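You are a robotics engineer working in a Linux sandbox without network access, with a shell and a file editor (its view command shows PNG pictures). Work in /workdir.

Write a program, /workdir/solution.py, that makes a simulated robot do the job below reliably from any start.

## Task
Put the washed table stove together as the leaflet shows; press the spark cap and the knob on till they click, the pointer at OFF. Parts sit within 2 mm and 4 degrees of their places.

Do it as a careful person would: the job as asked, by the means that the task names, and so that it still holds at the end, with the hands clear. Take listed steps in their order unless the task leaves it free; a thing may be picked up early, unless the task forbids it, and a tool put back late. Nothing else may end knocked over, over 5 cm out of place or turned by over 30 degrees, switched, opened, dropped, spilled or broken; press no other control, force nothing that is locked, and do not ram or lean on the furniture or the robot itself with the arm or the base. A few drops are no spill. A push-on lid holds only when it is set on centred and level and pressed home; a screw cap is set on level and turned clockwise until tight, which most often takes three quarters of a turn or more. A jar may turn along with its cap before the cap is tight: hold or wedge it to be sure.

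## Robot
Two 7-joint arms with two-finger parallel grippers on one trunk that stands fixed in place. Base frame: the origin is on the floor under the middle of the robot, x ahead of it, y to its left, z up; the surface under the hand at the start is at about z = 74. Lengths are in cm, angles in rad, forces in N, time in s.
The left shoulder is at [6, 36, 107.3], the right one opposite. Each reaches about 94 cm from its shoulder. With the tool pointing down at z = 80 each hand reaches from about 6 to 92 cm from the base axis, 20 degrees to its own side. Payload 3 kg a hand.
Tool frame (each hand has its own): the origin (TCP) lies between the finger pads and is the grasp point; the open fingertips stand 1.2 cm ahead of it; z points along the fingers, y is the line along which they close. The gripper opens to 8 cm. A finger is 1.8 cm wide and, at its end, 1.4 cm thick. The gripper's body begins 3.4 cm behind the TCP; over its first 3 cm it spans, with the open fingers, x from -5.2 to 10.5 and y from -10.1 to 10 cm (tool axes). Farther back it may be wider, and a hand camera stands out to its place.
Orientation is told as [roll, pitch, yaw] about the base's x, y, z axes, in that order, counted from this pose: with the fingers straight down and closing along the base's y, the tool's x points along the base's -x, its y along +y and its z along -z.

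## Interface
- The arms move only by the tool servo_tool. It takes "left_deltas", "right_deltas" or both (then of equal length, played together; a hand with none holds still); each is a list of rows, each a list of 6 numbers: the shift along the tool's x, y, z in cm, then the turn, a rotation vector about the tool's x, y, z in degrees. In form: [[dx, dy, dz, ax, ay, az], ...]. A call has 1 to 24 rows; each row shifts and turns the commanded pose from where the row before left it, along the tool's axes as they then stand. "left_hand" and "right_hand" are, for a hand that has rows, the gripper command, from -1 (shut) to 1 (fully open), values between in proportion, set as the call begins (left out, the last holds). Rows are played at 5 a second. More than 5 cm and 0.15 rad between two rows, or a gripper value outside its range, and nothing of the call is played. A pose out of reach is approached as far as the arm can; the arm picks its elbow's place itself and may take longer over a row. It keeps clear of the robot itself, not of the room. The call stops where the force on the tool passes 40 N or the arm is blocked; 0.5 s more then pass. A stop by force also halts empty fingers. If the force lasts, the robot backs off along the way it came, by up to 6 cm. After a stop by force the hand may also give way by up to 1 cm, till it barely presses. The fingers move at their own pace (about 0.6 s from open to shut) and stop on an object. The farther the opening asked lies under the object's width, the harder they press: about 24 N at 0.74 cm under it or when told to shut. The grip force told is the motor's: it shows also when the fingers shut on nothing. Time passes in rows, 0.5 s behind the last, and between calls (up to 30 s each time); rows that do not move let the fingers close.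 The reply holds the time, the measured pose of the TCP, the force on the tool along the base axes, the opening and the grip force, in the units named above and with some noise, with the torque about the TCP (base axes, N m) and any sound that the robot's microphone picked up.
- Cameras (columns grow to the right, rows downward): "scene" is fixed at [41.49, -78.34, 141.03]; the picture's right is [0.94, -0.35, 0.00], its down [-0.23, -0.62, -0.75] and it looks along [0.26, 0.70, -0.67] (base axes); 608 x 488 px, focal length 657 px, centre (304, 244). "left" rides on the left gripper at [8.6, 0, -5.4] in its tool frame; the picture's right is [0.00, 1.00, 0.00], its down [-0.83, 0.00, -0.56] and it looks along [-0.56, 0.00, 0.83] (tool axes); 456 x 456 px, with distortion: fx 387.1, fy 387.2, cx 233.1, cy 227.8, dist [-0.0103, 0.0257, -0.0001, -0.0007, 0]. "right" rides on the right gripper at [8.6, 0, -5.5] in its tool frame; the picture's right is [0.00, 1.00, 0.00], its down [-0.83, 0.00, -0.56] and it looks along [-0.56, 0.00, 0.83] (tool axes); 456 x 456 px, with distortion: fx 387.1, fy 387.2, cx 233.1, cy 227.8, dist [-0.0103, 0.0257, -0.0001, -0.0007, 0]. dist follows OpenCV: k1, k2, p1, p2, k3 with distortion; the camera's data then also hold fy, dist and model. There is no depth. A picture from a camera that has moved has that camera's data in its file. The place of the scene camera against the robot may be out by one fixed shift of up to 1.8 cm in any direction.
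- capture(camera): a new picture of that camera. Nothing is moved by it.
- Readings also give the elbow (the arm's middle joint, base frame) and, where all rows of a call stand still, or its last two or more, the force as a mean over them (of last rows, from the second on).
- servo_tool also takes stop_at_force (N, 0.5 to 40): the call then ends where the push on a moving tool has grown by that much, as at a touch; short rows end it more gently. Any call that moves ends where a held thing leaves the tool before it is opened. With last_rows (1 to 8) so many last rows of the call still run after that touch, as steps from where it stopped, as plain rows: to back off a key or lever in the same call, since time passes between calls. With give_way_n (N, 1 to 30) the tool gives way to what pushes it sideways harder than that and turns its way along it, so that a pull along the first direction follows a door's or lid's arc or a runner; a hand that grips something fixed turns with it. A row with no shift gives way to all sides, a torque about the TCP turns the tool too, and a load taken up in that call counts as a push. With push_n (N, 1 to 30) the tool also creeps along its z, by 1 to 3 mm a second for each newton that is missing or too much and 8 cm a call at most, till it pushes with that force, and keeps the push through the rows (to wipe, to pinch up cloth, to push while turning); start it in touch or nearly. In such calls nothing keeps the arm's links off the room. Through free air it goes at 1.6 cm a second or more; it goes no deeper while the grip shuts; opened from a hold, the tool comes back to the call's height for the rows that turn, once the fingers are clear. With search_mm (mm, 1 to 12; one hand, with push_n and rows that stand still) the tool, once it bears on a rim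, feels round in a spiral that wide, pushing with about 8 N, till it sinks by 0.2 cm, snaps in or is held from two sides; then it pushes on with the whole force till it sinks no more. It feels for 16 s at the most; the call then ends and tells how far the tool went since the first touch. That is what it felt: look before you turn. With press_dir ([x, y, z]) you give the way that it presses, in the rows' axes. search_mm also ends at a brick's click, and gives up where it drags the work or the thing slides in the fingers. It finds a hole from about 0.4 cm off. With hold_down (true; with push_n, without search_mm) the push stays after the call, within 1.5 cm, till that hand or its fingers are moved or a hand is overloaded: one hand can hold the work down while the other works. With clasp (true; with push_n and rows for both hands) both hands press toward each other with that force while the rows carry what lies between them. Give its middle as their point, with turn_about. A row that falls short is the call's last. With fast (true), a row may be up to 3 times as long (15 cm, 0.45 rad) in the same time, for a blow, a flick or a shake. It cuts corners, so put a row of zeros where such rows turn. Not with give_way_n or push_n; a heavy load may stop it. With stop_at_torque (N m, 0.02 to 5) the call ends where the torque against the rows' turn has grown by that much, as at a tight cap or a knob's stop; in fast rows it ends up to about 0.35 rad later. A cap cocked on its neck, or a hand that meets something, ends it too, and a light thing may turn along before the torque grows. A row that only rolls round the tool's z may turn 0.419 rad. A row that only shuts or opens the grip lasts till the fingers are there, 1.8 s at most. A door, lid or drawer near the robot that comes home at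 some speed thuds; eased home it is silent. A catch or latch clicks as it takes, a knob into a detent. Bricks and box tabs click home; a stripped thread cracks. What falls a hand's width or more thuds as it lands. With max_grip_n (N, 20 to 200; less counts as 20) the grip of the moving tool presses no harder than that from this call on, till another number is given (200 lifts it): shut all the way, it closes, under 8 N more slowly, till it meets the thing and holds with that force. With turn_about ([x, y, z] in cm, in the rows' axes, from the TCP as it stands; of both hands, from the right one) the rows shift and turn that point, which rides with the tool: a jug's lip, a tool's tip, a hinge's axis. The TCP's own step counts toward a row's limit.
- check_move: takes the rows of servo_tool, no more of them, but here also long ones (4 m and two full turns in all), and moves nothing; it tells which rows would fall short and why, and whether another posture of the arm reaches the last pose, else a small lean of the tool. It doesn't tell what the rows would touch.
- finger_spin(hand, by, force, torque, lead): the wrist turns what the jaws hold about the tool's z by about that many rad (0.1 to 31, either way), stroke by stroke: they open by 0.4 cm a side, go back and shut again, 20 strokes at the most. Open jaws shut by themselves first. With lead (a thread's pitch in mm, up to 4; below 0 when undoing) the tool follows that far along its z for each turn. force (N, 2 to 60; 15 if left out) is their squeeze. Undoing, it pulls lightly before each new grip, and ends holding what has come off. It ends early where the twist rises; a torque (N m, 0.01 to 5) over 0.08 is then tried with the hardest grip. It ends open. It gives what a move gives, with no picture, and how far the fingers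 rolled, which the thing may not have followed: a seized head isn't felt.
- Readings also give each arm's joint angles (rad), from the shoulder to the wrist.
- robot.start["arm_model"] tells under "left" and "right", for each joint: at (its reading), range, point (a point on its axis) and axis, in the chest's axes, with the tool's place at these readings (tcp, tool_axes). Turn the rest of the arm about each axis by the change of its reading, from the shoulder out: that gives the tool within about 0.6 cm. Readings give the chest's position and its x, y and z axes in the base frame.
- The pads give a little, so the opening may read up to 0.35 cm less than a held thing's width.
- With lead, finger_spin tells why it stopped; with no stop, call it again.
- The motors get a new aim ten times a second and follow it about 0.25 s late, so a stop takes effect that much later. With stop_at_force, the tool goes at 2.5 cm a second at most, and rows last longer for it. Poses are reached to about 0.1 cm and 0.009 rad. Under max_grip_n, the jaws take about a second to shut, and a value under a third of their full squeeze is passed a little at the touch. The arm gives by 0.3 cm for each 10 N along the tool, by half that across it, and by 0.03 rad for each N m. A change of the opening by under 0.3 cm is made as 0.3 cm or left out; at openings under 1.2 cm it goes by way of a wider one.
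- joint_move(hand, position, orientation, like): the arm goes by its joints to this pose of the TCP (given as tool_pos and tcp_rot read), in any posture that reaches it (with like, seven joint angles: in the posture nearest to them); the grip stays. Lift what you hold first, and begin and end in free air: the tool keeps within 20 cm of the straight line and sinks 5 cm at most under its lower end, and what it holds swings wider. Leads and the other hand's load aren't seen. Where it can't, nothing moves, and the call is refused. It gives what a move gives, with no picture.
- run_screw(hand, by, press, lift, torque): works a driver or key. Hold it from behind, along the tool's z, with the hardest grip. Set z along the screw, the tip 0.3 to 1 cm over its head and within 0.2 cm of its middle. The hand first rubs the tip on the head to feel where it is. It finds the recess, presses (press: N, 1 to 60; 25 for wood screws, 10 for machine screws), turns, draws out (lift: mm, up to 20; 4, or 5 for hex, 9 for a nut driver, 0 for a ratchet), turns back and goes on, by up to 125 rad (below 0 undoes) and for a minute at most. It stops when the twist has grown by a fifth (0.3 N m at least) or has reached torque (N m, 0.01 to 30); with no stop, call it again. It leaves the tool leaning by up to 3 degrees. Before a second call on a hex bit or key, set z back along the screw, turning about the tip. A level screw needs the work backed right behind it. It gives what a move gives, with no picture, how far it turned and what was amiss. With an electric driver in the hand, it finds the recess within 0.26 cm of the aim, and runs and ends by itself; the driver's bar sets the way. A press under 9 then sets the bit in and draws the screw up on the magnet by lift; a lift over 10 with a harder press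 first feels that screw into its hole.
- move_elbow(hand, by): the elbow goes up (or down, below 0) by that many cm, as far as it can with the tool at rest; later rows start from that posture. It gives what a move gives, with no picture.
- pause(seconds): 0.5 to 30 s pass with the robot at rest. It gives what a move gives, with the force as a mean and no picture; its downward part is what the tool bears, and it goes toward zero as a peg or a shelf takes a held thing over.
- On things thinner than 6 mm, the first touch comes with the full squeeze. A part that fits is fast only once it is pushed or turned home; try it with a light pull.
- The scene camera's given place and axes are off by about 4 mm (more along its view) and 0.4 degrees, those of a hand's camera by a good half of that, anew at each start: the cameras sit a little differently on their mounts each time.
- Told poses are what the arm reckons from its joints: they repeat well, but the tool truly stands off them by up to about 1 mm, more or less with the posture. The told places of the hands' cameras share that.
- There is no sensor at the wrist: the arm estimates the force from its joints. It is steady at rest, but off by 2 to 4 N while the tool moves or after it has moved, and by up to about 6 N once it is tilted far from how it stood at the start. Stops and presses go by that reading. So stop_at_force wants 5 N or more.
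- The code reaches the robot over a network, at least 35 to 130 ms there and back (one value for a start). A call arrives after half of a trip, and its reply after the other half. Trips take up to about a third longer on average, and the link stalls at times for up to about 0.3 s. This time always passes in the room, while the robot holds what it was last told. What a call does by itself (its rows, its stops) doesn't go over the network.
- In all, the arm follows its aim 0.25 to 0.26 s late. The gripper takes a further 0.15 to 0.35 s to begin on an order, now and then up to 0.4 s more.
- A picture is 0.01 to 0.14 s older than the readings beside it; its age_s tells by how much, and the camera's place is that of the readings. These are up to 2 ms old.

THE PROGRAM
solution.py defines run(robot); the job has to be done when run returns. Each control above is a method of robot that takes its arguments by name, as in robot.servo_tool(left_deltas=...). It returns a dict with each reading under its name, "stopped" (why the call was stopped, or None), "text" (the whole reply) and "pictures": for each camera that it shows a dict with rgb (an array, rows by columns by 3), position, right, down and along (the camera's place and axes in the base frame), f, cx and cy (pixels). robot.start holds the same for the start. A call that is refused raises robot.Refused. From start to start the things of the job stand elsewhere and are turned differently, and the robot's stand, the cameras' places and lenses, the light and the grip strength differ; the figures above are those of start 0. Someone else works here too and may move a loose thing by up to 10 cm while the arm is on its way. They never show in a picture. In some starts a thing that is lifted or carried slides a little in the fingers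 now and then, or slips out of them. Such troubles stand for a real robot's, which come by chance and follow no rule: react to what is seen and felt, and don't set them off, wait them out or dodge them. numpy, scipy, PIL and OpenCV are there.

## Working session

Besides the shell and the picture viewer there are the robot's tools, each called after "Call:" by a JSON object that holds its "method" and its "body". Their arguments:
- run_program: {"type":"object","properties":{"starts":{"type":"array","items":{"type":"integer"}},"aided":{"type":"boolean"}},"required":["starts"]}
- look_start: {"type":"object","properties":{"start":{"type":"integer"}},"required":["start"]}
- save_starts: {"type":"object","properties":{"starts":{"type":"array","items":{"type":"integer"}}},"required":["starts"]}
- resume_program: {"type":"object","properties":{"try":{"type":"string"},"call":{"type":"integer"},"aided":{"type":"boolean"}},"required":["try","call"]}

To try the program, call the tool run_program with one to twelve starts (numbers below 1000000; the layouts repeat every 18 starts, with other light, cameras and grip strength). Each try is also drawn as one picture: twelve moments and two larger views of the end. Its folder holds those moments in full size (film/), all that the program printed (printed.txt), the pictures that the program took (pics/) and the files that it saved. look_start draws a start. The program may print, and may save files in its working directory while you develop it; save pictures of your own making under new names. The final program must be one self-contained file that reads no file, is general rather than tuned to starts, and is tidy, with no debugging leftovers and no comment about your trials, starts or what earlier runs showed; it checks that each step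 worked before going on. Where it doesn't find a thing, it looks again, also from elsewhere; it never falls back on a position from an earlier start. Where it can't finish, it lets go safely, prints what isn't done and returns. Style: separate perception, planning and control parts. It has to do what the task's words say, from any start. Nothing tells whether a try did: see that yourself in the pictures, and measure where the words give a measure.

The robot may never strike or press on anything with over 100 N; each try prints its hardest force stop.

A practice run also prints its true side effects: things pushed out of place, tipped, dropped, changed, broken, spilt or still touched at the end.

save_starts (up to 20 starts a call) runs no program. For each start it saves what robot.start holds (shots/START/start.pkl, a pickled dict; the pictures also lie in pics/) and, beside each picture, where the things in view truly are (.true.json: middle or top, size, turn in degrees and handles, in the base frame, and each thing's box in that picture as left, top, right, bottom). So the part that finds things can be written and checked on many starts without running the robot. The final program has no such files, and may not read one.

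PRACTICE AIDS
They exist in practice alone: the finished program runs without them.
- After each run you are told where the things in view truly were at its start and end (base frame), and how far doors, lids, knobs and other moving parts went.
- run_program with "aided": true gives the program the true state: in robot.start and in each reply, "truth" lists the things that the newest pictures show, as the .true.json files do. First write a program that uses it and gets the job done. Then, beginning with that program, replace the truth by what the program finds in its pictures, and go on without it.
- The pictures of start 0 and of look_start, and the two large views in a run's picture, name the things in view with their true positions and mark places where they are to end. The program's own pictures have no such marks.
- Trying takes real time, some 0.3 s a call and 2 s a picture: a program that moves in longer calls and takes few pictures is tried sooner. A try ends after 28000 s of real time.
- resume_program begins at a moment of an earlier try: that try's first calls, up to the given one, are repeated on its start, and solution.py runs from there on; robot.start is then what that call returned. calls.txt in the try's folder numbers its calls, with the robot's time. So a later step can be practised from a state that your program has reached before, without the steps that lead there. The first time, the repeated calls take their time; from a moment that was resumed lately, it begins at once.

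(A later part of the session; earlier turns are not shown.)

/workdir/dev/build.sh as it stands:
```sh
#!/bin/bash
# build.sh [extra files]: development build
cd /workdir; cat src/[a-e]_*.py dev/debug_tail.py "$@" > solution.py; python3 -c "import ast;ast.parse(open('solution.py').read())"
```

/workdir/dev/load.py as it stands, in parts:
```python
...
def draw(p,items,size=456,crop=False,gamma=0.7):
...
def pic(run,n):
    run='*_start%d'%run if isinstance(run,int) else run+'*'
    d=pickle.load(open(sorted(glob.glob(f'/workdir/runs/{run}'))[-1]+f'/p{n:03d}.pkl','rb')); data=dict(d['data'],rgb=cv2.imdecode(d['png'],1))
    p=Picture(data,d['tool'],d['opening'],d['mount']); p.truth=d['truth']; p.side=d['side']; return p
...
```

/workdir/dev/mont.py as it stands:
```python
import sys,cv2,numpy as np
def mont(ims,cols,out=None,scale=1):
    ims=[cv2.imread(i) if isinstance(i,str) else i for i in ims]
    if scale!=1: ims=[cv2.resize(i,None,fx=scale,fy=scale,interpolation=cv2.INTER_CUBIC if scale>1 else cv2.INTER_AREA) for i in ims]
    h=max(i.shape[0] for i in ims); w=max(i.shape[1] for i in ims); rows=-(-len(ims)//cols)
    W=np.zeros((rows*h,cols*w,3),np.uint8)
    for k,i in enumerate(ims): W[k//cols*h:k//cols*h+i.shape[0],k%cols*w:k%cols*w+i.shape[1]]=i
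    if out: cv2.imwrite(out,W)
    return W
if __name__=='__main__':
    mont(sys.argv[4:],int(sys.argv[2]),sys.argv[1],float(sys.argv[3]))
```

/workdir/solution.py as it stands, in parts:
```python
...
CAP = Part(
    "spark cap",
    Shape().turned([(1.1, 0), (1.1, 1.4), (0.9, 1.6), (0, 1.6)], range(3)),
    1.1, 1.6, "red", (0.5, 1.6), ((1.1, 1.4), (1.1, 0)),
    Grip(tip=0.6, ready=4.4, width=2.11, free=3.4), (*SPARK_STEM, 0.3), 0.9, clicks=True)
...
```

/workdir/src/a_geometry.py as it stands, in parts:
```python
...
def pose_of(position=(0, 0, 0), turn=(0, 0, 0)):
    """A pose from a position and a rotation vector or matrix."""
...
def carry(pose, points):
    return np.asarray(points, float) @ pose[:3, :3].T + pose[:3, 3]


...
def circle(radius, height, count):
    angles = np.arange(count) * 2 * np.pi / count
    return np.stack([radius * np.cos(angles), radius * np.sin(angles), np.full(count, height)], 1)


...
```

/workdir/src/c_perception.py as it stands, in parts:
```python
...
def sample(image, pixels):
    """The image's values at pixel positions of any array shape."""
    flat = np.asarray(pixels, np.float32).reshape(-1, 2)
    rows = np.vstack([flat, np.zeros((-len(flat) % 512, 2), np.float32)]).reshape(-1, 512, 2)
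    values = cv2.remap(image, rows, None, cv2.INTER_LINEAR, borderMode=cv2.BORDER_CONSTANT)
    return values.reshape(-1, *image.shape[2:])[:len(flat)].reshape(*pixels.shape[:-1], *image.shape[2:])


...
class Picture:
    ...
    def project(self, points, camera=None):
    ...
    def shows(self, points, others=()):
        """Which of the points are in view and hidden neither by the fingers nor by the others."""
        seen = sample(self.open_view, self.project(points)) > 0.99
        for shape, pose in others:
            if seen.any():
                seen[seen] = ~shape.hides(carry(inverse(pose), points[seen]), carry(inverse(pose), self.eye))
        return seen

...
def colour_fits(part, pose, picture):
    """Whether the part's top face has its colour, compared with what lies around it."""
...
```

```bash
cd /workdir; sed -n 330,620p src/e_control.py; cat dev/debug_tail.py; cat dev/u6.py; cat dev/load.py; cat dev/s1.py
```

```text
        self.loose.pop(part, None)
        self.last_seen = place
        if fallen and part.tilts:
            self.fallen.add(part)

    def stove_in(self, arm, picture, extra=()):
        """The stove's pose as this near picture shows it; None if it is not where it was."""
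        stove = self.stove @ arm.stove_error
        found = sight_stove(picture.within(stove), self.on_stove() + [(shape, inverse(stove) @ pose) for shape, pose in extra])
        note("stove", found.pose[:3, 3], heading(found.pose), found.backing, found.count)
        if found.count < 60:
            return stove
        return stove @ found.pose if found.backing > 0.33 else None

    def find_stove_again(self, arm):
        for x in (-4, -10, 2):
            picture = self.look(arm, carry(self.stove, (x, 0, 0)), 32)
            found = picture and find_stove([picture], self.stove[2, 3])
            if found and found.backing > 0.35:
                pose = fit(STOVE, raised(found.pose, self.stove[2, 3] - found.pose[2, 3]), [picture], SLIDING).pose
                self.stove = pose @ inverse(arm.stove_error)
                note("stove again", self.stove[:3, 3], heading(self.stove), found.backing)
                return
        raise Unfinished("the stove is not to be found again")

    def measure(self, arm, picture, parts):
        """Notes how the parts lie at their seats; tells whether the picture shows them all."""
        stove = self.stove_in(arm, picture, [(part.shape, self.stove @ part.home) for part in parts])
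        if stove is None:
            return False
        view, seen = picture.within(stove), True
        for part in parts:
            pose = sight_seated(part, view, [(STOVE, np.eye(4))] + self.on_stove(part))
            if pose is None:
                seen = False
            else:
                self.fitted[part] = pose
        return seen

    def inspect(self, arm, parts, from_here=True):
        """Measures the parts at their seats, if need be from several sides; forgets those that are not there."""
        if from_here and self.measure(arm, arm.picture(), parts):
            return
        target = carry(self.stove, np.mean([part.seat for part in parts], axis=0))
        yaw = arm.reach.bearing(target) / 2
        for turn in (0, 0.9, -0.9):
            picture = self.look(arm, target, 19, [(yaw + turn, lean) for lean in (0, -0.15, 0.2)])
            if picture and self.measure(arm, picture, parts):
                return
        self.find_stove_again(arm)
        picture = self.look(arm, carry(self.stove, parts[0].seat), 19)
        for part in parts:
            if not (picture and self.measure(arm, picture, [part])):
                self.fitted.pop(part, None)
                self.lose_sight(part, carry(self.stove, part.seat), fallen=True)

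    # ----- handling parts

    def hover(self, arm, part, tool):
        """Goes to the pose over a loose part; gives the part's pose as seen from there, or None if it has moved."""
        pose = self.loose[part]
        arrived = self.travel(arm, tool)
        picture = arm.picture()
        seen = (sight_fallen if part in self.fallen else sight_standing)(part, pose, picture, self.things(part))
        if seen is None:
            self.lose_sight(part, pose[:3, 3])
            self.spot(picture)
            return None
        self.loose[part] = seen
        if not arrived:
            self.doubt_surroundings(part)
        return seen if arrived and np.linalg.norm(part.middle(seen) - part.middle(pose)) < 1 else None

    def doubt_surroundings(self, part):
        """Something was in the hand's way: the parts around are to be looked for anew."""
        place = self.loose[part][:3, 3]
        for other, pose in list(self.loose.items()):
            if np.linalg.norm(pose[:3, 3] - place) < 20 and pose[2, 3] < self.floor + PLATE_HEIGHT - 1:
                self.lose_sight(other, place, fallen=other is part)

    def take(self, arm, part, grasp):
        """Picks the part up; tells whether it is then in the hand."""
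        grip, pose = part.grip, self.loose[part]
        arm.set_opening(grip.ready)
        seen = self.hover(arm, part, raised(pose @ grasp, hover_height(part)))
        if seen is None or not is_near(seen, pose, np.inf, 0.15):
            return False
        tool = seen @ grasp if part is SUPPORT else shifted(pose @ grasp, part.middle(seen) - part.middle(pose))
        if arm.lower(tool, part.height - grip.tip):
            arm.set_opening(grip.hold)
            note("grip", part.name, arm.pose[:3, 3] - tool[:3, 3], arm.opening)
            if grip.holds_at(arm.opening):
                in_hand = inverse(arm.pose) @ seen
                in_hand[1, 3] = inverse(grasp)[1, 3]
                arm.load = (part, in_hand)
                if part.lowest(seen) < self.floor + 0.5:
                    self.cleared.append(pose_of((*part.middle(seen)[:2], self.floor)))
                del self.loose[part]
                arm.rise(2.5)
                return True
            arm.set_opening(grip.ready)
        arm.follow([raised(tool, hover_height(part))], 1.2)
        self.doubt_surroundings(part)
        return False

    def sight_load(self, arm, picture):
        """Notes how the part lies in the hand; tells whether it is seen there."""
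        arm.check_grip()
        seen = sight_held(*arm.load, picture) if arm.load else None
        if seen is not None:
            arm.load = (arm.load[0], seen)
        return seen is not None

    def put_on_seat(self, arm, part):
        """Carries the held part over its seat, lowers it and lets go; tells whether that worked."""
        if not self.sight_load(arm, arm.picture()):
            return False
        for _ in range(6):
            if not arm.load:
                break
            in_hand = arm.load[1]
            tool, _ = plan_setting(arm.reach, self.room(), part, in_hand, self.stove @ self.release_pose(part))
            if tool is None:
                break
            arrived = self.travel(arm, raised(tool, SEAT_HOVER - part.fall))
            picture = arm.picture()
            if not self.sight_load(arm, picture):
                break
            stove = self.stove_in(arm, picture, [(part.shape, picture.tool @ arm.load[1])])
            if stove is None:
                self.find_stove_again(arm)
            elif arrived and is_near(arm.load[1], in_hand, 0.3, 0.05):
                tool = lined_up(tool, arm.load[1], stove @ self.release_pose(part), part.period)
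                arm.lower(tool, part.entry, exactly=True)
                arrived = is_near(arm.pose, tool, part.entry - 0.3 if part.clicks else 0.25, 0.05)
                note("set", part.name, arrived, arm.pose[:3, 3] - tool[:3, 3], turn_between(tool, arm.pose))
                if arrived:
                    self.let_go(arm, part)
                    return True
                arm.follow([raised(tool, SEAT_HOVER - part.fall)], 1.2)
        return False

    def let_go(self, arm, part):
        arm.load = None
        arm.set_opening(part.grip.free)
        arm.rise(SEAT_HOVER)

    def put_back(self, arm):
        """Sets the held part down, as upright as may be, where it or another part lay on the table."""
        part, foot, room = arm.load[0], footing(*arm.load), self.room()
        for place in sorted(self.cleared[::-1], key=lambda place: -min(room.part_gap(part, raised(place, 0.3)), 3)):
            tool, _ = plan_setting(arm.reach, room, part, foot, place)
            if tool is not None and self.travel(arm, raised(tool, SEAT_HOVER)):
                arm.follow([raised(tool, 0.6)], 0.6, **arm.GUARD)
                arm.follow([arm.aim_for(tool)], 0.2, **arm.GUARD)
                note("putback", part.name, place[:3, 3], arm.reach.attitude(tool), arm.pose[:3, 3] - tool[:3, 3])
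                self.let_go(arm, part)
            if not arm.load:
                return
        raise Unfinished(f"there is no place to set the {part.name} down")

    def draw_aside(self, part):
        """Draws a part that no hand can get around to an opener place, with one fingertip."""
        pose = self.loose[part]
        shifts = [shift for shift in DRAWS if self.floor_at(pose[:3, 3] + 1.5 * shift) == self.floor_at(pose[:3, 3])]
        choice = plan_draw(self.reaches, self.room(part), part, pose, shifts)
        if choice is None:
            raise Unfinished(f"no hand can get at the {part.name}")
        side, tool, shift = choice
        arm = self.arms[side]
        note("draw", part.name, arm.side, arm.reach.attitude(tool), shift)
        arm.set_opening(8)
        seen = self.hover(arm, part, raised(tool, HOVER))
        if seen is not None:
            tool = shifted(tool, part.middle(seen) - part.middle(pose))
            arm.slide(tool, shift, 0.35)
            self.loose[part] = shifted(seen, (arm.pose - tool)[:3, 3] * (1, 1, 0))
            arm.rise(HOVER)

    def bring(self, part):
        """Takes the loose part to its seat; one that has tipped over is first stood up on the table."""
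        pose, room, seat = self.loose[part], self.room(part), self.stove @ self.release_pose(part)
        tipped = is_tipped(pose)
        choice = plan_righting(self.reaches, room, part, pose) if tipped else plan_grasp(self.reaches, room, part, pose, seat)
        if choice is None:
            self.draw_aside(part)
            return
        arm = self.arms[choice[0]]
        note("plan", part.name, arm.side, arm.reach.attitude(pose @ choice[1]))
        if not self.take(arm, part, choice[1]):
            return
        clicks = arm.clicks
        seated = not tipped and self.put_on_seat(arm, part)
        if arm.load:
            self.put_back(arm)
        self.lose_sight(part, arm.pose[:3, 3], fallen=not seated)
        if seated or np.linalg.norm((arm.pose - seat)[:2, 3]) < part.grip.offset + 3:
            if part.clicks and arm.clicks > clicks:
                self.clicked.add(part)
            self.fitted[part] = part.home
            self.inspect(arm, [part, DISC] if part is RING else [part])

    def over_top(self, part):
        """Takes a hand over a part on the stove; gives its arm and the pose at which its fingertips rest on it."""
        choice = plan_touch(self.reaches, self.busy.side, self.room(part), part, self.stove @ self.fitted[part])
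        if choice is None:
            raise Unfinished(f"the fingers cannot get at the {part.name}")
        side, tool, opening = choice
        arm = self.arms[side]
        arm.set_opening(opening)
        if not self.travel(arm, raised(tool, HOVER)):
            raise Unfinished(f"the hand cannot get over the {part.name}")
        return arm, self.stove @ arm.stove_error @ inverse(self.stove) @ tool

    def ease_in(self, part):
        """Slides the part toward the burner's axis: a little past it if it has yet to drop into its seat."""
        astray = self.fitted[part][:3, 3] * (1, 1, 0)
        shift = -astray - 0.1 * unit(astray) * is_perched(part, self.fitted[part])
        arm, touch = self.over_top(part)
        arm.slide(touch, self.stove[:3, :3] @ shift, 0.15)
        note("eased", part.name, shift, arm.pose[:3, 3] - touch[:3, 3])
        arm.rise(SEAT_HOVER)
        self.inspect(arm, [RING, DISC] if RING in self.fitted else [part])

    def press(self, part):
        """Presses the part on with the shut fingertips until it clicks."""
        arm, touch = self.over_top(part)
        clicks = arm.clicks
        arm.lower(touch, 0.2)
        for force in (22, 30, 30):
            if arm.clicks == clicks:
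                arm.push_down(force)
                note("push", force, arm.pose[:3, 3] - touch[:3, 3], arm.clicks > clicks)
        if arm.clicks > clicks:
            self.clicked.add(part)
        arm.rise(SEAT_HOVER)
        self.inspect(arm, [part])

    def fit_part(self, part):
        """Works on the part until the pictures show no fault in it."""
        for _ in range(24):
            faults = self.faults(part)
            note("faults", part.name, faults)
            if not faults:
                return
            if self.missing:
                self.search()
            elif part in self.loose:
                self.bring(part)
            elif faults == {"off centre"} or part.fall:
                self.ease_in(part)
            elif faults == {"not clicked"}:
                self.press(part)
            else:
                self.loose[part] = self.stove @ self.fitted.pop(part)
                self.fallen.discard(part)
                self.clicked.discard(part)
        raise Unfinished(f"the {part.name} does not go home")

    def assemble(self):
        self.survey()
        for part in LEAFLET_ORDER:
            self.fit_part(part)
            if part is RING:
                self.fit_part(DISC)
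        self.inspect(self.nearer_arm(self.stove[:3, 3]), [SUPPORT, RING, DISC], from_here=False)
        for part in LEAFLET_ORDER:
            self.fit_part(part)

    def leave(self):
        """Sets down what is held and takes both hands clear."""
        for arm in self.arms.values():
            if arm.load:
                self.put_back(arm)
        if self.leaflet is not None:
            arm = self.nearer_arm(self.stove[:3, 3])
            if not self.look(arm, self.stove[:3, 3], 38):
                for arm in self.arms.values():
                    self.park(arm)


def run(robot):
    fitter = Fitter(robot)
    for stage in (fitter.assemble, fitter.leave):
        try:
            stage()
        except (Unfinished, robot.Refused) as reason:
            print("Stopped:", reason)
    undone = [f"{part.name} ({', '.join(sorted(fitter.faults(part)))})" for part in LEAFLET_ORDER if fitter.faults(part)]
    print("Not done: " + "; ".join(undone) if undone else "The stove is put together.")


# ---- development only
import pickle as _pickle, time as _time, traceback as _tb
np.set_printoptions(precision=3, suppress=True, linewidth=200)
_state = dict(n=0, truth={}, t=0, log=[], calls=0)
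def note(*words):
    with open('notes.txt', 'a') as f:
        print(f"[{_state['t']:.0f}s c{_state['calls']} p{_state['n'] - 1}]", *[round(float(w), 3) if isinstance(w, (float, np.floating)) else w for w in words], file=f)
_picture = Arm.picture
def _saving_picture(self, data=None):
    if data is None:
        rep = self.robot.capture(camera=self.side); data = rep["pictures"][self.side]; _state['calls'] += 1
        for t in rep.get("truth", []): _state['truth'][t['name']] = t
    p = _picture(self, data)
    ok, png = cv2.imencode('.png', data['rgb'])
    _pickle.dump(dict(data={k: v for k, v in data.items() if k != 'rgb'}, png=png, tool=p.tool, opening=self.opening, mount=self.mount_error, side=self.side, truth=dict(_state['truth'])), open(f"p{_state['n']:03d}.pkl", 'wb'))
    _state['n'] += 1
    return p
Arm.picture = _saving_picture
_read0 = Arm._read
def _read1(self, reply):
    _read0(self, reply); _state['t'] = reply['time_s']; _state['calls'] += reply is not self.robot.start
    for t in reply.get("truth", []): _state['truth'][t['name']] = t
    _state['log'].append(dict(t=reply['time_s'], call=_state['calls'], side=self.side, pose=self.pose, opening=self.opening, force=reply[self.side + '_ft_force'], grip=reply[self.side + '_grasp_force'], joints=reply.get(self.side + '_joint angles'), truth={t['name']: t for t in reply.get('truth', [])}))
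    heard = [l for l in reply['text'].splitlines() if 'heard' in l]
    if reply.get('stopped') or heard: note('  reply', self.side, self.pose[:3, 3], reply[self.side + '_ft_force'], self.opening, (reply.get('stopped') or '')[:160], heard)
Arm._read = _read1
_run0 = run
def run(robot):
    try: _run0(robot)
    except Exception: print(_tb.format_exc()[-900:])
    _pickle.dump(_state['log'], open('log.pkl', 'wb'))
"""random displacements: can the planner get every part?"""
from load import *
rng=np.random.default_rng(int(sys.argv[1])); bad=0; draws=0; N=int(sys.argv[2])
for it in range(N):
    s=rng.integers(18); st,L,loose=layout(s); k=rng.integers(10); p=LEAFLET_ORDER[k]
    if len(sys.argv)>3: p=KNOB; k=9
    if p not in loose: continue
    F=Fitter.__new__(Fitter); F.stove=st; F.leaflet=L; F.loose=loose; F.fitted={}
    for _ in range(200):
        a=rng.uniform(0,6.28); pose=shifted(loose[p],rng.uniform(4,10)*np.array([np.cos(a),np.sin(a),0])); rel=pose[:3,3]-st[:3,3]
        if F.room(p).part_gap(p,raised(pose,0.25))>1 and -22<rel[0]-p.radius and rel[0]+p.radius<27 and abs(rel[1])+p.radius<44 and not lies_in(PLATE,rel) and not (pose[0,3]>L[0,3] and abs(pose[1,3]-L[1,3])<21): break
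    else: continue
    loose[p]=pose
    for q in LEAFLET_ORDER[:k]: loose.pop(q,None); F.fitted[q]=q.home
    tag=''; t=time.time()
    for j in range(4):
        c=plan_grasp(REACH,F.room(p),p,loose[p],st@F.release_pose(p))
        if c: break
        pose=loose[p]; shifts=[sh for sh in DRAWS if F.floor_at(pose[:3,3]+1.5*sh)==F.floor_at(pose[:3,3])]
        d=plan_draw(REACH,F.room(p),p,pose,shifts)
        if d is None: break
        R=REACH[d[0]]; tl,yw=R.attitude(d[1]); ok=bool(plan_route(R,F.room(),hand_pose((38,1.25*R.shoulder[1],102),0),raised(d[1],HOVER),8))
        tag+=f"[{d[0][0]}{np.degrees(yw):.0f}/{np.round(np.degrees(tl[:2]))} {d[2][:2]} {ok}]"; loose[p]=shifted(pose,d[2])
    if tag or not c: print(s,p.name,'rel',rel[:2],'leaf',(L-st)[:2,3],tag,'OK' if c else 'FAIL',round(time.time()-t),flush=True)
    bad+=not c; draws+=bool(tag)
print('bad',bad,'draws',draws,'of',N)
import sys,pickle,json,time,glob
sys.path.insert(0,'/workdir/dev')
from mont import mont
for f in sorted(glob.glob('/workdir/src/[a-e]_*.py')): exec(compile(open(f).read(),f,'exec'))
np.set_printoptions(precision=2,suppress=True,linewidth=170)
TRUE={'blue spill dish':DISH,'burner body':BODY,'small brass crown':SMALL_CROWN,'small flame disc':DISC,'large brass crown':LARGE_CROWN,'black flame ring':RING,'pan support':SUPPORT,'chrome bezel':BEZEL,'red spark cap':CAP,'stove knob':KNOB}
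def tool_of(rep,h): return pose_of(rep[h+'_tool_pos'],Rotation.from_euler('xyz',rep[h+'_tcp_rot']).as_matrix()@np.diag([-1.,1,-1]))
def truth0(s):
    d={}
    for c in ['scene','left','right']:
        for t in json.load(open(f'/workdir/shots/{s%18}/pics/000_{c}.true.json'))['things']: d[t['name']]=t
    return d
def start_pics(s):
    st=pickle.load(open(f'/workdir/shots/{s}/start.pkl','rb'))
    return [Picture(st['pictures'][h],tool_of(st,h),8,np.eye(4)) for h in('left','right')]
def rgb_of(p): return np.clip(np.exp(p.tones)-25,0,255)
def draw(p,items,size=456,crop=False,gamma=0.7):
    im=(255*(rgb_of(p)/255.)**gamma).astype(np.uint8)[:,:,::-1].copy(); U=[]
    im=(im*(0.6+0.4*p.open_view[...,None])).astype(np.uint8)
    for it in items:
        shape,pose=it[:2]; oth=it[2] if len(it)>2 else ()
        for _,pts,px,n,off,cl in edge_matches(shape,pose,[p],oth,3): U+=[(u,(abs(o)<1)&(c>0.2)) for u,o,c in zip(px,off,cl)]
    c=np.array([228,228.]); s=size/456
    if crop and U:
        q=np.array([u for u,_ in U]); lo=q.min(0)-10; hi=q.max(0)+10; c=(lo+hi)/2; s=size/(hi-lo).max()
    M=np.array([[-s,0,size/2+s*c[0]],[0,-s,size/2+s*c[1]]]); im=cv2.warpAffine(im,M,(size,size),flags=cv2.INTER_CUBIC)
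    for u,g in U: cv2.circle(im,tuple(np.round((M[:,:2]@u+M[:,2])*16).astype(int)),12,(0,255,0) if g else (0,0,255),-1,cv2.LINE_AA,4)
    return im
def note(*w): print(*[round(float(x),3) if isinstance(x,(float,np.floating)) else x for x in w])
def pic(run,n):
    run='*_start%d'%run if isinstance(run,int) else run+'*'
    d=pickle.load(open(sorted(glob.glob(f'/workdir/runs/{run}'))[-1]+f'/p{n:03d}.pkl','rb')); data=dict(d['data'],rgb=cv2.imdecode(d['png'],1))
    p=Picture(data,d['tool'],d['opening'],d['mount']); p.truth=d['truth']; p.side=d['side']; return p
REACH={'left':Reach(np.array([6,36,107.3]),(-3.648,2.077)),'right':Reach(np.array([6,-36,107.3]),(-2.077,3.648))}
def layout(s):
    T=truth0(s); st=pose_of(np.array(T['table stove']['centre'])+[2.5,0,1.5])
    if 'stove leaflet' in T: t=T['stove leaflet']; L=pose_of((t['centre'][0],t['centre'][1],74),(0,0,np.radians(t['yaw']+90)))@pose_of((-6.6,0,0))
    else: L=find_leaflet(start_pics(s),st).pose
    loose={p:pose_of((*T[n]['centre'][:2],74),(0,0,np.radians(T[n]['yaw']-90))) for n,p in TRUE.items() if n in T}
    return st,L,loose
_cal=pickle.load(open('/workdir/dev/cal0.pkl','rb'))
_st0=pickle.load(open('/workdir/shots/0/start.pkl','rb'))
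def oldpic(path,h,opening=8):
    d=pickle.load(open('/workdir/runs/'+path+'.pkl','rb'))['pic']; m=inverse(tool_of(_st0,h))@camera_pose(_st0['pictures'][h])
    c=np.array([_cal[h[0]+str(i)] for i in range(6)])
    return Picture(d,camera_pose(d)@inverse(m),opening,pose_of(c[:3],c[3:]))
def refine_shape(make,params,groups,steps=(0.03,0.015,0.007),sweeps=3,sig=0.5):
    """groups: list of [pose, pictures, freedom, others]; coordinate ascent on the mean edge strength along the model"""
    for g in groups:
        for p in g[1]:
            if not hasattr(p,'G'):
                t=cv2.GaussianBlur(np.sqrt(np.exp(p.tones)),(0,0),sig); p.G=(cv2.Scharr(t,-1,1,0,scale=1/16),cv2.Scharr(t,-1,0,1,scale=1/16))
    def cost(q):
        sh=make(q); tot=0; n=0
        for pose,pics,fr,oth in groups:
            for _,pts,px,nm,off,cl in edge_matches(sh,pose,pics,oth,2.5):
                tot+=(cl/(1+(off/0.7)**2)).sum(); n+=len(cl)
        return tot/n
    for st in steps:
        for it in range(sweeps):
            for g in groups: g[0]=fit(make(params),g[0],g[1],g[2],g[3],(3,2,1.5)).pose
            best=cost(params)
            for k in params:
                for d in(-1,1):
                    q=dict(params); q[k]+=d*st; c=cost(q)
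                    if c>best: best,params=c,q; break
    print({k:round(v,3) for k,v in params.items()},round(best,3)); return params
import re,os
def sightings(part,kind,runs='02*'):
    """(picture told in the frame of the pose, pose, others) from the notes of earlier runs"""
    out=[]
    for d in sorted(glob.glob(f'/workdir/runs/{runs}')):
        if not os.path.exists(d+'/notes.txt'): continue
        for l in open(d+'/notes.txt'):
            m=re.match(r'\[.* p(\d+)\] (\w+) (.*?) \[(.*)',l)
            if m and m.group(2)==kind and m.group(3)==part.name:
                v=[float(x) for x in re.findall(r'-?\d+\.\d*(?:e-?\d+)?',m.group(4))]; p=pic(os.path.basename(d),int(m.group(1)))
                if kind=='standing' and v[4]>0.35: out.append((p,pose_of(v[:3],(0,0,v[3]))))
    return out
def crop(p,shape,pose,size=300,dots=True,zoom=1.25,gamma=0.6):
    pts=carry(pose,shape.points); px=p.project(pts); lo,hi=px.min(0),px.max(0); c=(lo+hi)/2; s=size/((hi-lo).max()*zoom)
    M=np.array([[-s,0,size/2+s*c[0]],[0,-s,size/2+s*c[1]]]); im=cv2.warpAffine((255*(rgb_of(p)/255.)**gamma).astype(np.uint8)[:,:,::-1].copy(),M,(size,size),flags=cv2.INTER_CUBIC)
    if dots:
        for _,pts,px,n,off,cl in edge_matches(shape,pose,[p],(),3):
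            for u,o,k in zip(px,off,cl): cv2.circle(im,tuple(np.round((M[:,:2]@u+M[:,2])*16).astype(int)),14,(0,255,0) if abs(o)<1 and k>0.2 else (255,0,255),-1,cv2.LINE_AA,4)
    return im
"""summary of runs: notable notes, moved things, final truth"""
import sys,glob,pickle,re,os,numpy as np
Z={'blue spill dish':79.7,'burner body':80.5,'small brass crown':82.0,'small flame disc':83.0,'large brass crown':81.4,'black flame ring':82.1,'pan support':82.0,'chrome bezel':79.3,'red spark cap':80.1,'stove knob':80.9}
for d in sorted(glob.glob(f'/workdir/runs/{sys.argv[1]}*')):
    print('==',os.path.basename(d),open(d+'/printed.txt').read().strip()[-200:].replace('\n',' / '))
    L=open(d+'/notes.txt').read().splitlines() if os.path.exists(d+'/notes.txt') else []
    prev=''; last={}
    for l in L:
        m=re.match(r'\[(.*?)\] +(\w+) ?(.*)',l); 
        if not m: continue
        w,r=m.group(2),m.group(3); show=False
        nums=[float(x) for x in re.findall(r'-?\d+\.\d*(?:e-?\d+)?',r)]
        if w in('spotted','lost','route','draw','eased','tipped','unwind','putback','wall') or (w=='stove' and 'again' in r): show=True
        if w=='set' and ('False' in r or np.hypot(*nums[:2])>0.09): show=True
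        if w=='faults' and re.search('perched|turned',r): show=True
        if w=='standing' and nums[4]<0.55: show=True
        if w=='held' and (nums[6]<0.6 or nums[-1]>nums[6]+0.07): show=True
        if w=='calibrated' and nums[6]<0.65: show=True
        if w=='stove' and 'again' not in r and (nums[4]<0.45 or np.hypot(*nums[:2])>0.15): show=True
        if w=='reply' and ('thud' in r or ('stopped' in r and 'as was asked' not in r) or max(abs(x) for x in nums[3:6])>36): show=True
        if w=='seated':
            name=r.split(' [')[0]; last[name]=(np.hypot(*nums[:2]),nums[3],nums[4])
            if nums[4]<0.5: show=True
        if show: print('  ',re.sub(r' +',' ',l)[:190])
    print('   last seen:',' '.join(f"{k.split()[-1]}:{v[0]:.2f}"+(f"/{np.degrees((v[1]+np.pi/4)%(np.pi/2)-np.pi/4):.1f}" if k in('knob','pan support') else '') for k,v in last.items()),L[-1][:16] if L else '')
    if os.path.exists(d+'/log.pkl'):
        T={}
        for e in pickle.load(open(d+'/log.pkl','rb')):
            for n,t in e['truth'].items():
                c=np.array(t['centre'])
                if n in T and (n in Z or 'stove' in n) and abs(c[2]-T[n][2])<0.2 and np.linalg.norm(c-T[n])>1.5 and (c[2]<77.6 or n=='stove leaflet'): print('   moved',n,T[n],c,'call',e['call'])
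                T[n]=c
```

```bash
cd /workdir; bash dev/build.sh; python3 -c "import solution" && echo ok; cd dev; timeout 550 python3 u6.py 3 40 k
```

```text
ok
11 knob rel [ 20.68 -39.93] leaf [12.9  -6.58] [r-30/[ -9. -15.] [-8.  0.] True] OK 1
9 knob rel [ 21.3 -30.7] leaf [12.3 -6.3]  FAIL 2
9 knob rel [ 20.46 -32.93] leaf [12.3 -6.3]  FAIL 2
0 knob rel [ 15.69 -39.1 ] leaf [13.8 -8. ] [r75/[0. 0.] [-8.  0.] True] OK 1
5 knob rel [ 14.67 -30.56] leaf [12.7  -6.53] [r75/[0. 0.] [-8.  0.] True] OK 1
bad 2 draws 3 of 40
```

Call:
{"method": "run_program", "body": {"starts": [42,49,48,52,47], "aided": true}}

```text
start 42: the program ran to its end; ended at 584 s after 300 calls; force stops 0; side effects: none; picture: runs/021_start42/film.png
truly, at the start (base frame, cm): blue spill dish middle [68.9, -20.8, 74.7], turned -97.0 degrees; burner body middle [54.6, -19.4, 75.4], turned -68.0 degrees; small brass crown middle [56.8, 18.5, 75.0], turned -86.0 degrees; small flame disc middle [50.2, 16.7, 74.6], turned -138.0 degrees; large brass crown middle [52.6, -32.6, 74.7], turned -69.0 degrees; black flame ring middle [54.5, 28.7, 74.5], turned -73.0 degrees; pan support middle [73.2, 26.7, 77.0], turned -14.0 degrees; chrome bezel middle [63.2, -39.5, 74.3], turned -144.0 degrees; stove knob middle [73.7, -35.2, 75.1], turned 82.0 degrees; red spark cap middle [46.6, 0.6, 74.8], turned 19.0 degrees; table stove middle [63.5, 1.0, 77.5], turned -90.0 degrees; stove leaflet middle [85.0, -10.3, 88.7], turned -89.0 degrees; steel katori bowl middle [42.8, -53.5, 75.4], turned 90.0 degrees; coconut cham-cham middle [56.8, -57.2, 75.5], turned -180.0 degrees; press handle middle [54.8, 49.3, 74.8], turned -180.0 degrees
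truly, at the end (base frame, cm): blue spill dish middle [66.1, 1.0, 79.7], turned -95.0 degrees; burner body middle [66.0, 1.1, 80.5], turned -82.0 degrees; small brass crown middle [66.0, 1.1, 82.0], turned 19.0 degrees; small flame disc middle [66.0, 1.1, 83.0], turned -123.0 degrees; large brass crown middle [65.9, 1.1, 81.4], turned -70.0 degrees; black flame ring middle [65.9, 1.1, 82.1], turned -100.0 degrees; pan support middle [66.0, 1.0, 82.0], turned -90.0 degrees; chrome bezel middle [54.3, -4.2, 79.3], turned -113.0 degrees; stove knob middle [54.2, -4.2, 80.9], turned -90.0 degrees; red spark cap middle [54.0, 6.8, 80.1], turned -25.0 degrees; steel katori bowl middle [42.8, -53.5, 75.4], turned 90.0 degrees; table stove middle [63.5, 1.0, 77.5], turned -90.0 degrees; steel katori bowl middle [42.8, -64.5, 75.4], turned 90.0 degrees; coconut cham-cham middle [56.8, -57.2, 75.5], turned -180.0 degrees; sweets plate middle [56.8, -60.0, 74.8], turned 90.0 degrees; coconut cham-cham middle [56.8, -62.7, 75.5], turned -180.0 degrees
The stove is put together.

start 49: the program ran to its end; ended at 671 s after 336 calls; force stops 0; side effects: none; picture: runs/021_start49/film.png
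truly, at the start (base frame, cm): blue spill dish middle [65.1, -12.1, 74.7], turned -91.0 degrees; burner body middle [44.1, -9.7, 75.4], turned 116.0 degrees; small brass crown middle [47.6, 34.6, 75.0], turned -90.0 degrees; small flame disc middle [50.4, 28.8, 74.6], turned -146.0 degrees; large brass crown middle [48.2, -22.6, 74.7], turned -167.0 degrees; black flame ring middle [50.5, 49.0, 74.5], turned 24.0 degrees; pan support middle [69.8, 39.2, 77.0], turned 34.0 degrees; chrome bezel middle [58.6, -24.7, 74.3], turned -91.0 degrees; stove knob middle [80.1, -22.7, 75.1], turned -133.0 degrees; red spark cap middle [47.7, 39.7, 74.8], turned -69.0 degrees; table stove middle [58.5, 11.0, 77.5], turned -90.0 degrees; stove leaflet middle [80.7, 4.0, 88.7], turned -92.0 degrees; coconut cham-cham middle [51.8, -47.2, 75.5], turned -180.0 degrees; sweets plate middle [51.8, -50.0, 74.8], turned 90.0 degrees; coconut cham-cham middle [51.8, -52.7, 75.5], turned -180.0 degrees; steel katori bowl middle [37.8, -43.5, 75.4], turned 90.0 degrees
truly, at the end (base frame, cm): blue spill dish middle [61.0, 11.1, 79.7], turned -91.0 degrees; burner body middle [61.0, 11.0, 80.5], turned 147.0 degrees; small brass crown middle [61.0, 11.0, 82.0], turned -45.0 degrees; small flame disc middle [61.0, 11.1, 83.0], turned -100.0 degrees; large brass crown middle [61.0, 11.0, 81.4], turned -137.0 degrees; black flame ring middle [61.0, 11.1, 82.1], turned -6.0 degrees; pan support middle [61.0, 11.1, 82.0], turned 0.0 degrees; chrome bezel middle [49.3, 5.8, 79.3], turned -46.0 degrees; red spark cap middle [47.7, 39.7, 74.8], turned -69.0 degrees; steel katori bowl middle [37.8, -43.5, 75.4], turned 90.0 degrees; steel katori bowl middle [37.8, -54.5, 75.4], turned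 90.0 degrees; coconut cham-cham middle [51.8, -47.2, 75.5], turned -180.0 degrees; table stove middle [58.5, 11.0, 77.5], turned -90.0 degrees; coconut cham-cham middle [51.8, -52.7, 75.5], turned -180.0 degrees; sweets plate middle [51.8, -50.0, 74.8], turned 90.0 degrees; stove leaflet middle [80.7, 4.0, 88.7], turned -92.0 degrees
Stopped: the spark cap does not go home
Not done: spark cap (not fitted); knob (not fitted)

start 48: the program ran to its end; ended at 608 s after 315 calls; force stops 0; side effects: none; picture: runs/021_start48/film.png
truly, at the start (base frame, cm): blue spill dish middle [64.5, -8.5, 74.7], turned -83.0 degrees; burner body middle [49.3, -7.7, 75.4], turned 174.0 degrees; small brass crown middle [54.5, 25.8, 75.0], turned 12.0 degrees; small flame disc middle [60.4, 26.1, 74.6], turned 156.0 degrees; large brass crown middle [47.1, -23.5, 74.7], turned 84.0 degrees; black flame ring middle [51.3, 43.5, 74.5], turned 122.0 degrees; pan support middle [74.4, 45.9, 77.0], turned -123.0 degrees; chrome bezel middle [56.7, -22.2, 74.3], turned -80.0 degrees; stove knob middle [82.9, -24.5, 75.1], turned -100.0 degrees; red spark cap middle [45.7, 24.4, 74.8], turned 156.0 degrees; table stove middle [58.5, 11.0, 77.5], turned -90.0 degrees; coconut cham-cham middle [51.8, -47.3, 75.5], turned -180.0 degrees; stove leaflet middle [81.3, 3.6, 88.7], turned -89.0 degrees; sweets plate middle [51.8, -50.0, 74.8], turned 90.0 degrees; coconut cham-cham middle [51.8, -52.8, 75.5], turned -180.0 degrees; steel katori bowl middle [37.8, -43.5, 75.4], turned 90.0 degrees
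truly, at the end (base frame, cm): blue spill dish middle [61.1, 11.0, 79.7], turned -83.0 degrees; burner body middle [61.0, 11.0, 80.5], turned -126.0 degrees; small brass crown middle [61.0, 11.0, 82.0], turned 72.0 degrees; small flame disc middle [61.1, 11.0, 83.0], turned -115.0 degrees; large brass crown middle [61.0, 11.0, 81.4], turned 108.0 degrees; black flame ring middle [61.0, 11.0, 82.1], turned 121.0 degrees; pan support middle [61.1, 11.1, 82.0], turned 180.0 degrees; chrome bezel middle [49.2, 5.8, 79.3], turned -34.0 degrees; stove knob middle [49.2, 5.8, 80.9], turned -90.0 degrees; red spark cap middle [49.0, 16.8, 80.1], turned -159.0 degrees; steel katori bowl middle [37.8, -43.5, 75.4], turned 90.0 degrees; steel katori bowl middle [37.8, -54.5, 75.4], turned 90.0 degrees; table stove middle [58.5, 11.0, 77.5], turned -90.0 degrees; coconut cham-cham middle [51.8, -47.3, 75.5], turned -180.0 degrees; coconut cham-cham middle [51.8, -52.8, 75.5], turned -180.0 degrees; sweets plate middle [51.8, -50.0, 74.8], turned 90.0 degrees
The stove is put together.

start 52: the program ran to its end; ended at 600 s after 307 calls; force stops 0; side effects: none; picture: runs/021_start52/film.png
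truly, at the start (base frame, cm): blue spill dish middle [67.3, -16.9, 74.7], turned -92.0 degrees; burner body middle [52.0, -12.3, 75.4], turned -166.0 degrees; small brass crown middle [71.1, 20.9, 75.0], turned -60.0 degrees; small flame disc middle [52.9, 24.4, 74.6], turned 25.0 degrees; large brass crown middle [52.5, -26.8, 74.7], turned 78.0 degrees; black flame ring middle [48.1, 37.8, 74.5], turned -13.0 degrees; pan support middle [76.8, 36.5, 77.0], turned -140.0 degrees; chrome bezel middle [70.0, -33.1, 74.3], turned -28.0 degrees; stove knob middle [86.0, -29.1, 75.1], turned -95.0 degrees; red spark cap middle [46.7, 10.8, 74.8], turned -51.0 degrees; table stove middle [63.5, 6.0, 77.5], turned -90.0 degrees; stove leaflet middle [86.4, 1.0, 88.7], turned -90.0 degrees; steel katori bowl middle [42.8, -48.5, 75.4], turned 90.0 degrees; sweets plate middle [56.8, -55.0, 74.8], turned 90.0 degrees
truly, at the end (base frame, cm): blue spill dish middle [65.9, 6.0, 79.7], turned -92.0 degrees; burner body middle [66.0, 6.0, 80.5], turned -166.0 degrees; small brass crown middle [66.0, 6.0, 82.0], turned -105.0 degrees; small flame disc middle [66.0, 6.0, 83.0], turned 70.0 degrees; large brass crown middle [65.9, 6.0, 81.4], turned 109.0 degrees; black flame ring middle [65.9, 5.9, 82.1], turned -13.0 degrees; pan support middle [66.0, 5.9, 82.0], turned -180.0 degrees; chrome bezel middle [54.3, 0.8, 79.3], turned 7.0 degrees; stove knob middle [54.2, 0.8, 80.9], turned -91.0 degrees; red spark cap middle [54.0, 11.8, 80.1], turned -95.0 degrees; steel katori bowl middle [42.8, -48.5, 75.4], turned 90.0 degrees; table stove middle [63.5, 6.0, 77.5], turned -90.0 degrees; steel katori bowl middle [42.8, -59.5, 75.4], turned 90.0 degrees; coconut cham-cham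 middle [56.8, -52.3, 75.5], turned -180.0 degrees; sweets plate middle [56.8, -55.0, 74.8], turned 90.0 degrees; coconut cham-cham middle [56.8, -57.8, 75.5], turned -180.0 degrees
The stove is put together.

start 47: the program ran to its end; ended at 671 s after 363 calls; force stops 0; side effects: none; picture: runs/021_start47/film.png
truly, at the start (base frame, cm): blue spill dish middle [73.8, -14.5, 74.7], turned -86.0 degrees; burner body middle [58.8, -12.0, 75.4], turned 128.0 degrees; small brass crown middle [65.2, 30.3, 75.0], turned 155.0 degrees; small flame disc middle [52.6, 21.6, 74.6], turned -14.0 degrees; large brass crown middle [61.1, -28.4, 74.7], turned 86.0 degrees; black flame ring middle [59.8, 40.4, 74.5], turned -20.0 degrees; pan support middle [78.9, 31.4, 77.0], turned 84.0 degrees; chrome bezel middle [76.7, -32.4, 74.3], turned -36.0 degrees; stove knob middle [93.6, -28.5, 75.1], turned -112.0 degrees; red spark cap middle [60.7, 22.4, 74.8], turned 148.0 degrees; table stove middle [68.5, 6.0, 77.5], turned -90.0 degrees; stove leaflet middle [90.5, -0.7, 88.7], turned -91.0 degrees; press handle middle [59.8, 54.3, 74.8], turned -180.0 degrees
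truly, at the end (base frame, cm): blue spill dish middle [70.9, 6.0, 79.7], turned -85.0 degrees; burner body middle [71.1, 6.0, 80.5], turned -172.0 degrees; small brass crown middle [71.0, 6.0, 82.0], turned 157.0 degrees; small flame disc middle [71.0, 6.1, 83.0], turned -14.0 degrees; large brass crown middle [71.1, 6.1, 81.4], turned 84.0 degrees; black flame ring middle [70.9, 6.0, 82.1], turned -53.0 degrees; pan support middle [71.0, 6.0, 82.0], turned 0.0 degrees; chrome bezel middle [59.2, 0.8, 79.3], turned -6.0 degrees; stove knob middle [59.2, 0.8, 80.9], turned -91.0 degrees; red spark cap middle [59.0, 11.8, 80.1], turned -167.0 degrees; steel katori bowl middle [47.8, -48.5, 75.4], turned 90.0 degrees; table stove middle [68.5, 6.0, 77.5], turned -90.0 degrees; steel katori bowl middle [47.8, -59.5, 75.4], turned 90.0 degrees; coconut cham-cham middle [61.8, -52.2, 75.5], turned -180.0 degrees; sweets plate middle [61.8, -55.0, 74.8], turned 90.0 degrees; coconut cham-cham middle [61.8, -57.7, 75.5], turned -180.0 degrees
The stove is put together.
```

```bash
cd /workdir; python3 dev/s1.py 021; grep -n "cap" runs/021_start49/notes.txt | cut -c1-220 | head -40
```

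```text
== 021_start42 The stove is put together.
   [93s c45 p16] spotted spark cap [46.652 0.565 74.771] 0.0 True
   [510s c255 p56] held knob [0.012 0.05 1.926] [-0.004 0.002 -0.002] 0.494 100 slid [0.014 0.052 1.925] [-0.005 0.002 -0.002] 0.496
   [519s c262 p57] stove [-0.1 0.03 -0.017] -0.002 0.359 88
   [519s c262 p57] faults knob {'turned', 'not clicked'}
   last seen: dish:0.07 body:0.07 crown:0.02 disc:0.09 crown:0.08 ring:0.09 support:0.06/0.0 bezel:0.13 cap:0.02 knob:0.05/-0.3 [579s c298 p63] 
== 021_start47 The stove is put together.
   [175s c91 p24] reply left [65.15 30.23 78.61] [-1.5, -0.9, -0.5] 0.0 stopped in row 3 (left hand): the held thing left the tool; the commanded pose is now the measured one []
   [177s c92 p24] lost small crown [65.17 30.23 78.6 ] 0.0
   [182s c96 p26] spotted small crown [65.097 30.16 75.133] 0.0 True
   [199s c105 p27] reply left [65.09 30.15 78.65] [-0.7, 1.0, -0.8] 0.0 stopped in row 3 (left hand): the held thing left the tool; the commanded pose is now the measured one []
   [201s c106 p27] lost small crown [65.11 30.16 78.64] 0.0
   [206s c110 p29] spotted small crown [65.06 30.232 75.133] 0.0 True
   [329s c182 p41] eased large crown [-0.115 0.062 -0. ] [-0.103 0.204 -0.042]
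   [518s c281 p59] draw knob right (array([-0. , -0.6, 0. ]), np.float64(-2.220446049250313e-16)) [-8. 0. 0.]
   [572s c306 p62] reply right [ 85.74 -28.49 85.37] [-0.1, 2.4, 1.9] 0.0 stopped in row 4 (right hand): the held thing left the tool; the commanded pose is now the measured one []
   [574s c307 p62] lost knob [ 85.74 -28.49 85.34] 0.0
   [574s c307 p62] route failed right True [ 85.74 -28.49 85.34] [59.312 0.778 86.565]
   [580s c312 p64] spotted knob [ 87.584 -31.113 75.208] 0.0 True
   [627s c341 p69] stove [-0.004 -0.02 -0.003] 0.0 0.232 11
   [663s c358 p70] eased flame ring [-0.083 0.1 -0. ] [-0.132 0.105 -0.024]
   last seen: dish:0.07 body:0.04 crown:0.11 disc:0.05 crown:0.06 ring:0.05 support:0.02/-0.1 bezel:0.04 cap:0.06 knob:0.06/-0.7 [664s c360 p71] 
   moved stove knob [ 93.7 -28.4  75.1] [ 85.7 -28.5  75.1] call 293
== 021_start48 The stove is put together.
   [271s c139 p35] seated large crown [-0.001 -0.317 0. ] -0.0 0.254 213 anyhow [0.197 0.956 0.291] 0.093 0.847
   [271s c139 p35] faults large crown {'off centre', 'perched'}
   [286s c149 p35] eased large crown [-0.217 -1.054 -0. ] [-0.193 -1.035 0.074]
   [288s c151 p36] seated large crown [0.265 0.357 0.004] -0.0 0.31 227 anyhow [0.15 0.365 0.257] 0.07 0.843
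   [288s c151 p36] faults large crown {'off centre', 'perched'}
   [301s c162 p36] eased large crown [-0.188 -0.457 -0. ] [-0.142 -0.459 -0.075]
   [316s c175 p37] eased large crown [-0.006 0.123 -0. ] [ 0.011 0.15 -0.031]
   [400s c214 p45] set pan support True [ 0.069 0.068 -0.025] [ 0. -0.002 -0.004]
   [501s c265 p55] draw knob right (array([0., 0., 0.]), np.float64(-0.26179938779915035)) [-8. 0. 0.]
   [571s c298 p60] stove [-0.023 -0.025 -0.004] 0.0 0.44 67
   last seen: dish:0.08 body:0.00 crown:0.05 disc:0.08 crown:0.01 ring:0.04 support:0.11/0.0 bezel:0.04 cap:0.05 knob:0.02/-0.6 [603s c313 p62] 
   moved stove knob [ 83.  -24.5  75.1] [ 75.2 -24.5  75.1] call 277
== 021_start49 Stopped: the spark cap does not go home / Not done: spark cap (not fitted); knob (not fitted)
   [101s c49 p17] held spill dish [0.006 6.423 1.803] [ 0.005 -0.003 -0. ] 0.729 89 slid [-0.053 6.438 1.874] [ 0.008 -0.007 -0. ] 0.825
   [210s c111 p28] reply left [50.29 28.9 77.94] [0.2, 0.8, -1.6] 2.7 stopped in row 3 (left hand): the held thing left the tool; the commanded pose is now the measured one []
   [211s c112 p28] lost flame disc [50.29 28.9 77.94] 0.0
   [217s c116 p30] spotted flame disc [51.28 29.849 74.67 ] 0.0 True
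   [356s c189 p42] eased flame disc [ 0.115 0.13 -0. ] [ 0.093 0.208 -0.031]
   [466s c243 p54] spotted spark cap [47.504 39.733 74.86 ] 0.0 True
   [486s c252 p57] spotted spark cap [47.548 39.733 74.86 ] 0.0 True
   [504s c259 p59] spotted spark cap [47.551 39.725 74.86 ] 0.0 True
   [520s c268 p62] spotted spark cap [47.513 39.716 74.86 ] 0.0 True
   [541s c277 p65] spotted spark cap [47.511 39.75 74.86 ] 0.0 True
   [561s c286 p68] spotted spark cap [47.517 39.723 74.86 ] 0.0 True
   [579s c293 p70] spotted spark cap [47.53 39.727 74.86 ] 0.0 True
   [593s c300 p72] spotted spark cap [47.566 39.725 74.86 ] 0.0 True
   [610s c309 p75] spotted spark cap [47.522 39.758 74.86 ] 0.0 True
   [631s c318 p78] spotted spark cap [47.528 39.722 74.86 ] 0.0 True
   [649s c325 p80] spotted spark cap [47.599 39.708 74.86 ] 0.0 True
   [666s c334 p83] spotted spark cap [47.525 39.735 74.86 ] 0.0 True
   last seen: dish:0.04 body:0.01 crown:0.03 disc:0.06 crown:0.08 ring:0.07 support:0.08/0.1 bezel:0.11 [666s c334 p83] 
   moved small flame disc [50.4 28.8 74.6] [51.5 29.9 74.6] call 111
== 021_start52 The stove is put together.
   [92s c44 p16] spotted spark cap [46.674 10.808 74.866] 0.0 True
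   [498s c258 p53] draw knob right (array([0., 0., 0.]), np.float64(-0.5235987755982993)) [-8. 0. 0.]
   last seen: dish:0.09 body:0.05 crown:0.05 disc:0.06 crown:0.09 ring:0.11 support:0.07/0.6 bezel:0.11 cap:0.04 knob:0.01/-0.8 [594s c305 p60] 
   moved stove knob [ 86.1 -29.   75.1] [ 78.2 -29.   75.1] call 269
111:[437s c232 p51] faults spark cap {'not fitted'}
112:[437s c232 p51] plan spark cap left (array([0., 0., 0.]), np.float64(0.0))
113:[459s c238 p52] standing spark cap [47.599 39.734 74.003] 0.0 0.867 100
114:[459s c238 p52] faults spark cap {'not fitted'}
115:[466s c243 p54] spotted spark cap [47.504 39.733 74.86 ] 0.0 True
116:[466s c243 p54] faults spark cap {'not fitted'}
117:[466s c243 p54] plan spark cap left (array([0., 0., 0.]), np.float64(0.0))
118:[479s c247 p55] standing spark cap [47.612 39.733 74.004] 0.0 0.881 100
119:[479s c247 p55] faults spark cap {'not fitted'}
120:[486s c252 p57] spotted spark cap [47.548 39.733 74.86 ] 0.0 True
121:[486s c252 p57] faults spark cap {'not fitted'}
122:[486s c252 p57] plan spark cap left (array([0., 0., 0.]), np.float64(2.220446049250313e-16))
123:[499s c256 p58] standing spark cap [47.584 39.733 74.001] 0.0 0.868 100
124:[499s c256 p58] faults spark cap {'not fitted'}
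125:[504s c259 p59] spotted spark cap [47.551 39.725 74.86 ] 0.0 True
126:[504s c259 p59] faults spark cap {'not fitted'}
127:[504s c259 p59] plan spark cap left (array([0., 0., 0.]), np.float64(0.0))
128:[513s c263 p60] standing spark cap [47.588 39.729 74.002] 0.0 0.872 101
129:[513s c263 p60] faults spark cap {'not fitted'}
130:[520s c268 p62] spotted spark cap [47.513 39.716 74.86 ] 0.0 True
131:[520s c268 p62] faults spark cap {'not fitted'}
132:[520s c268 p62] plan spark cap left (array([0., 0., 0.]), np.float64(-2.220446049250313e-16))
133:[533s c272 p63] standing spark cap [47.614 39.733 74.012] 0.0 0.884 100
134:[533s c272 p63] faults spark cap {'not fitted'}
135:[541s c277 p65] spotted spark cap [47.511 39.75  74.86 ] 0.0 True
136:[541s c277 p65] faults spark cap {'not fitted'}
137:[541s c277 p65] plan spark cap left (array([0., 0., 0.]), np.float64(0.0))
138:[554s c281 p66] standing spark cap [47.598 39.684 74.01 ] 0.0 0.89 100
139:[554s c281 p66] faults spark cap {'not fitted'}
140:[561s c286 p68] spotted spark cap [47.517 39.723 74.86 ] 0.0 True
141:[561s c286 p68] faults spark cap {'not fitted'}
142:[561s c286 p68] plan spark cap left (array([0., 0., 0.]), np.float64(0.0))
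143:[574s c290 p69] standing spark cap [47.604 39.723 74.006] 0.0 0.868 100
144:[574s c290 p69] faults spark cap {'not fitted'}
145:[579s c293 p70] spotted spark cap [47.53  39.727 74.86 ] 0.0 True
146:[579s c293 p70] faults spark cap {'not fitted'}
147:[579s c293 p70] plan spark cap left (array([0., 0., 0.]), np.float64(2.220446049250313e-16))
148:[589s c297 p71] standing spark cap [47.608 39.714 74.008] 0.0 0.881 100
149:[589s c297 p71] faults spark cap {'not fitted'}
150:[593s c300 p72] spotted spark cap [47.566 39.725 74.86 ] 0.0 True
```

```bash
cd /workdir/dev; cat > y1.py <<'E'
from load import *
ims=[]
for n in (52,53,54):
    p=pic('021_start49',n); pose=pose_of((47.6,39.73,74))
    pts=carry(pose,circle(*CAP.face,32)); seen=p.shows(pts)
    v=np.median(sample(p.tones,p.project(pts[seen])),axis=0) if seen.sum() else 0
    print(n,seen.sum(),np.exp(v)-25,v[0]-v[1],v[1]-v[2],colour_fits(CAP,pose,p))
    ims.append(draw(p,[(CAP.shape,pose)],gamma=1))
cv2.imwrite('m1.png',np.hstack(ims))
E
python3 y1.py
```

```text
52 32 [130.14  69.67  92.01] 0.49397278 -0.21188068 False
53 32 [160.37  82.24 107.36] 0.54722404 -0.21045303 False
54 32 [154.02  65.29  84.34] 0.68440056 -0.19135237 True
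```

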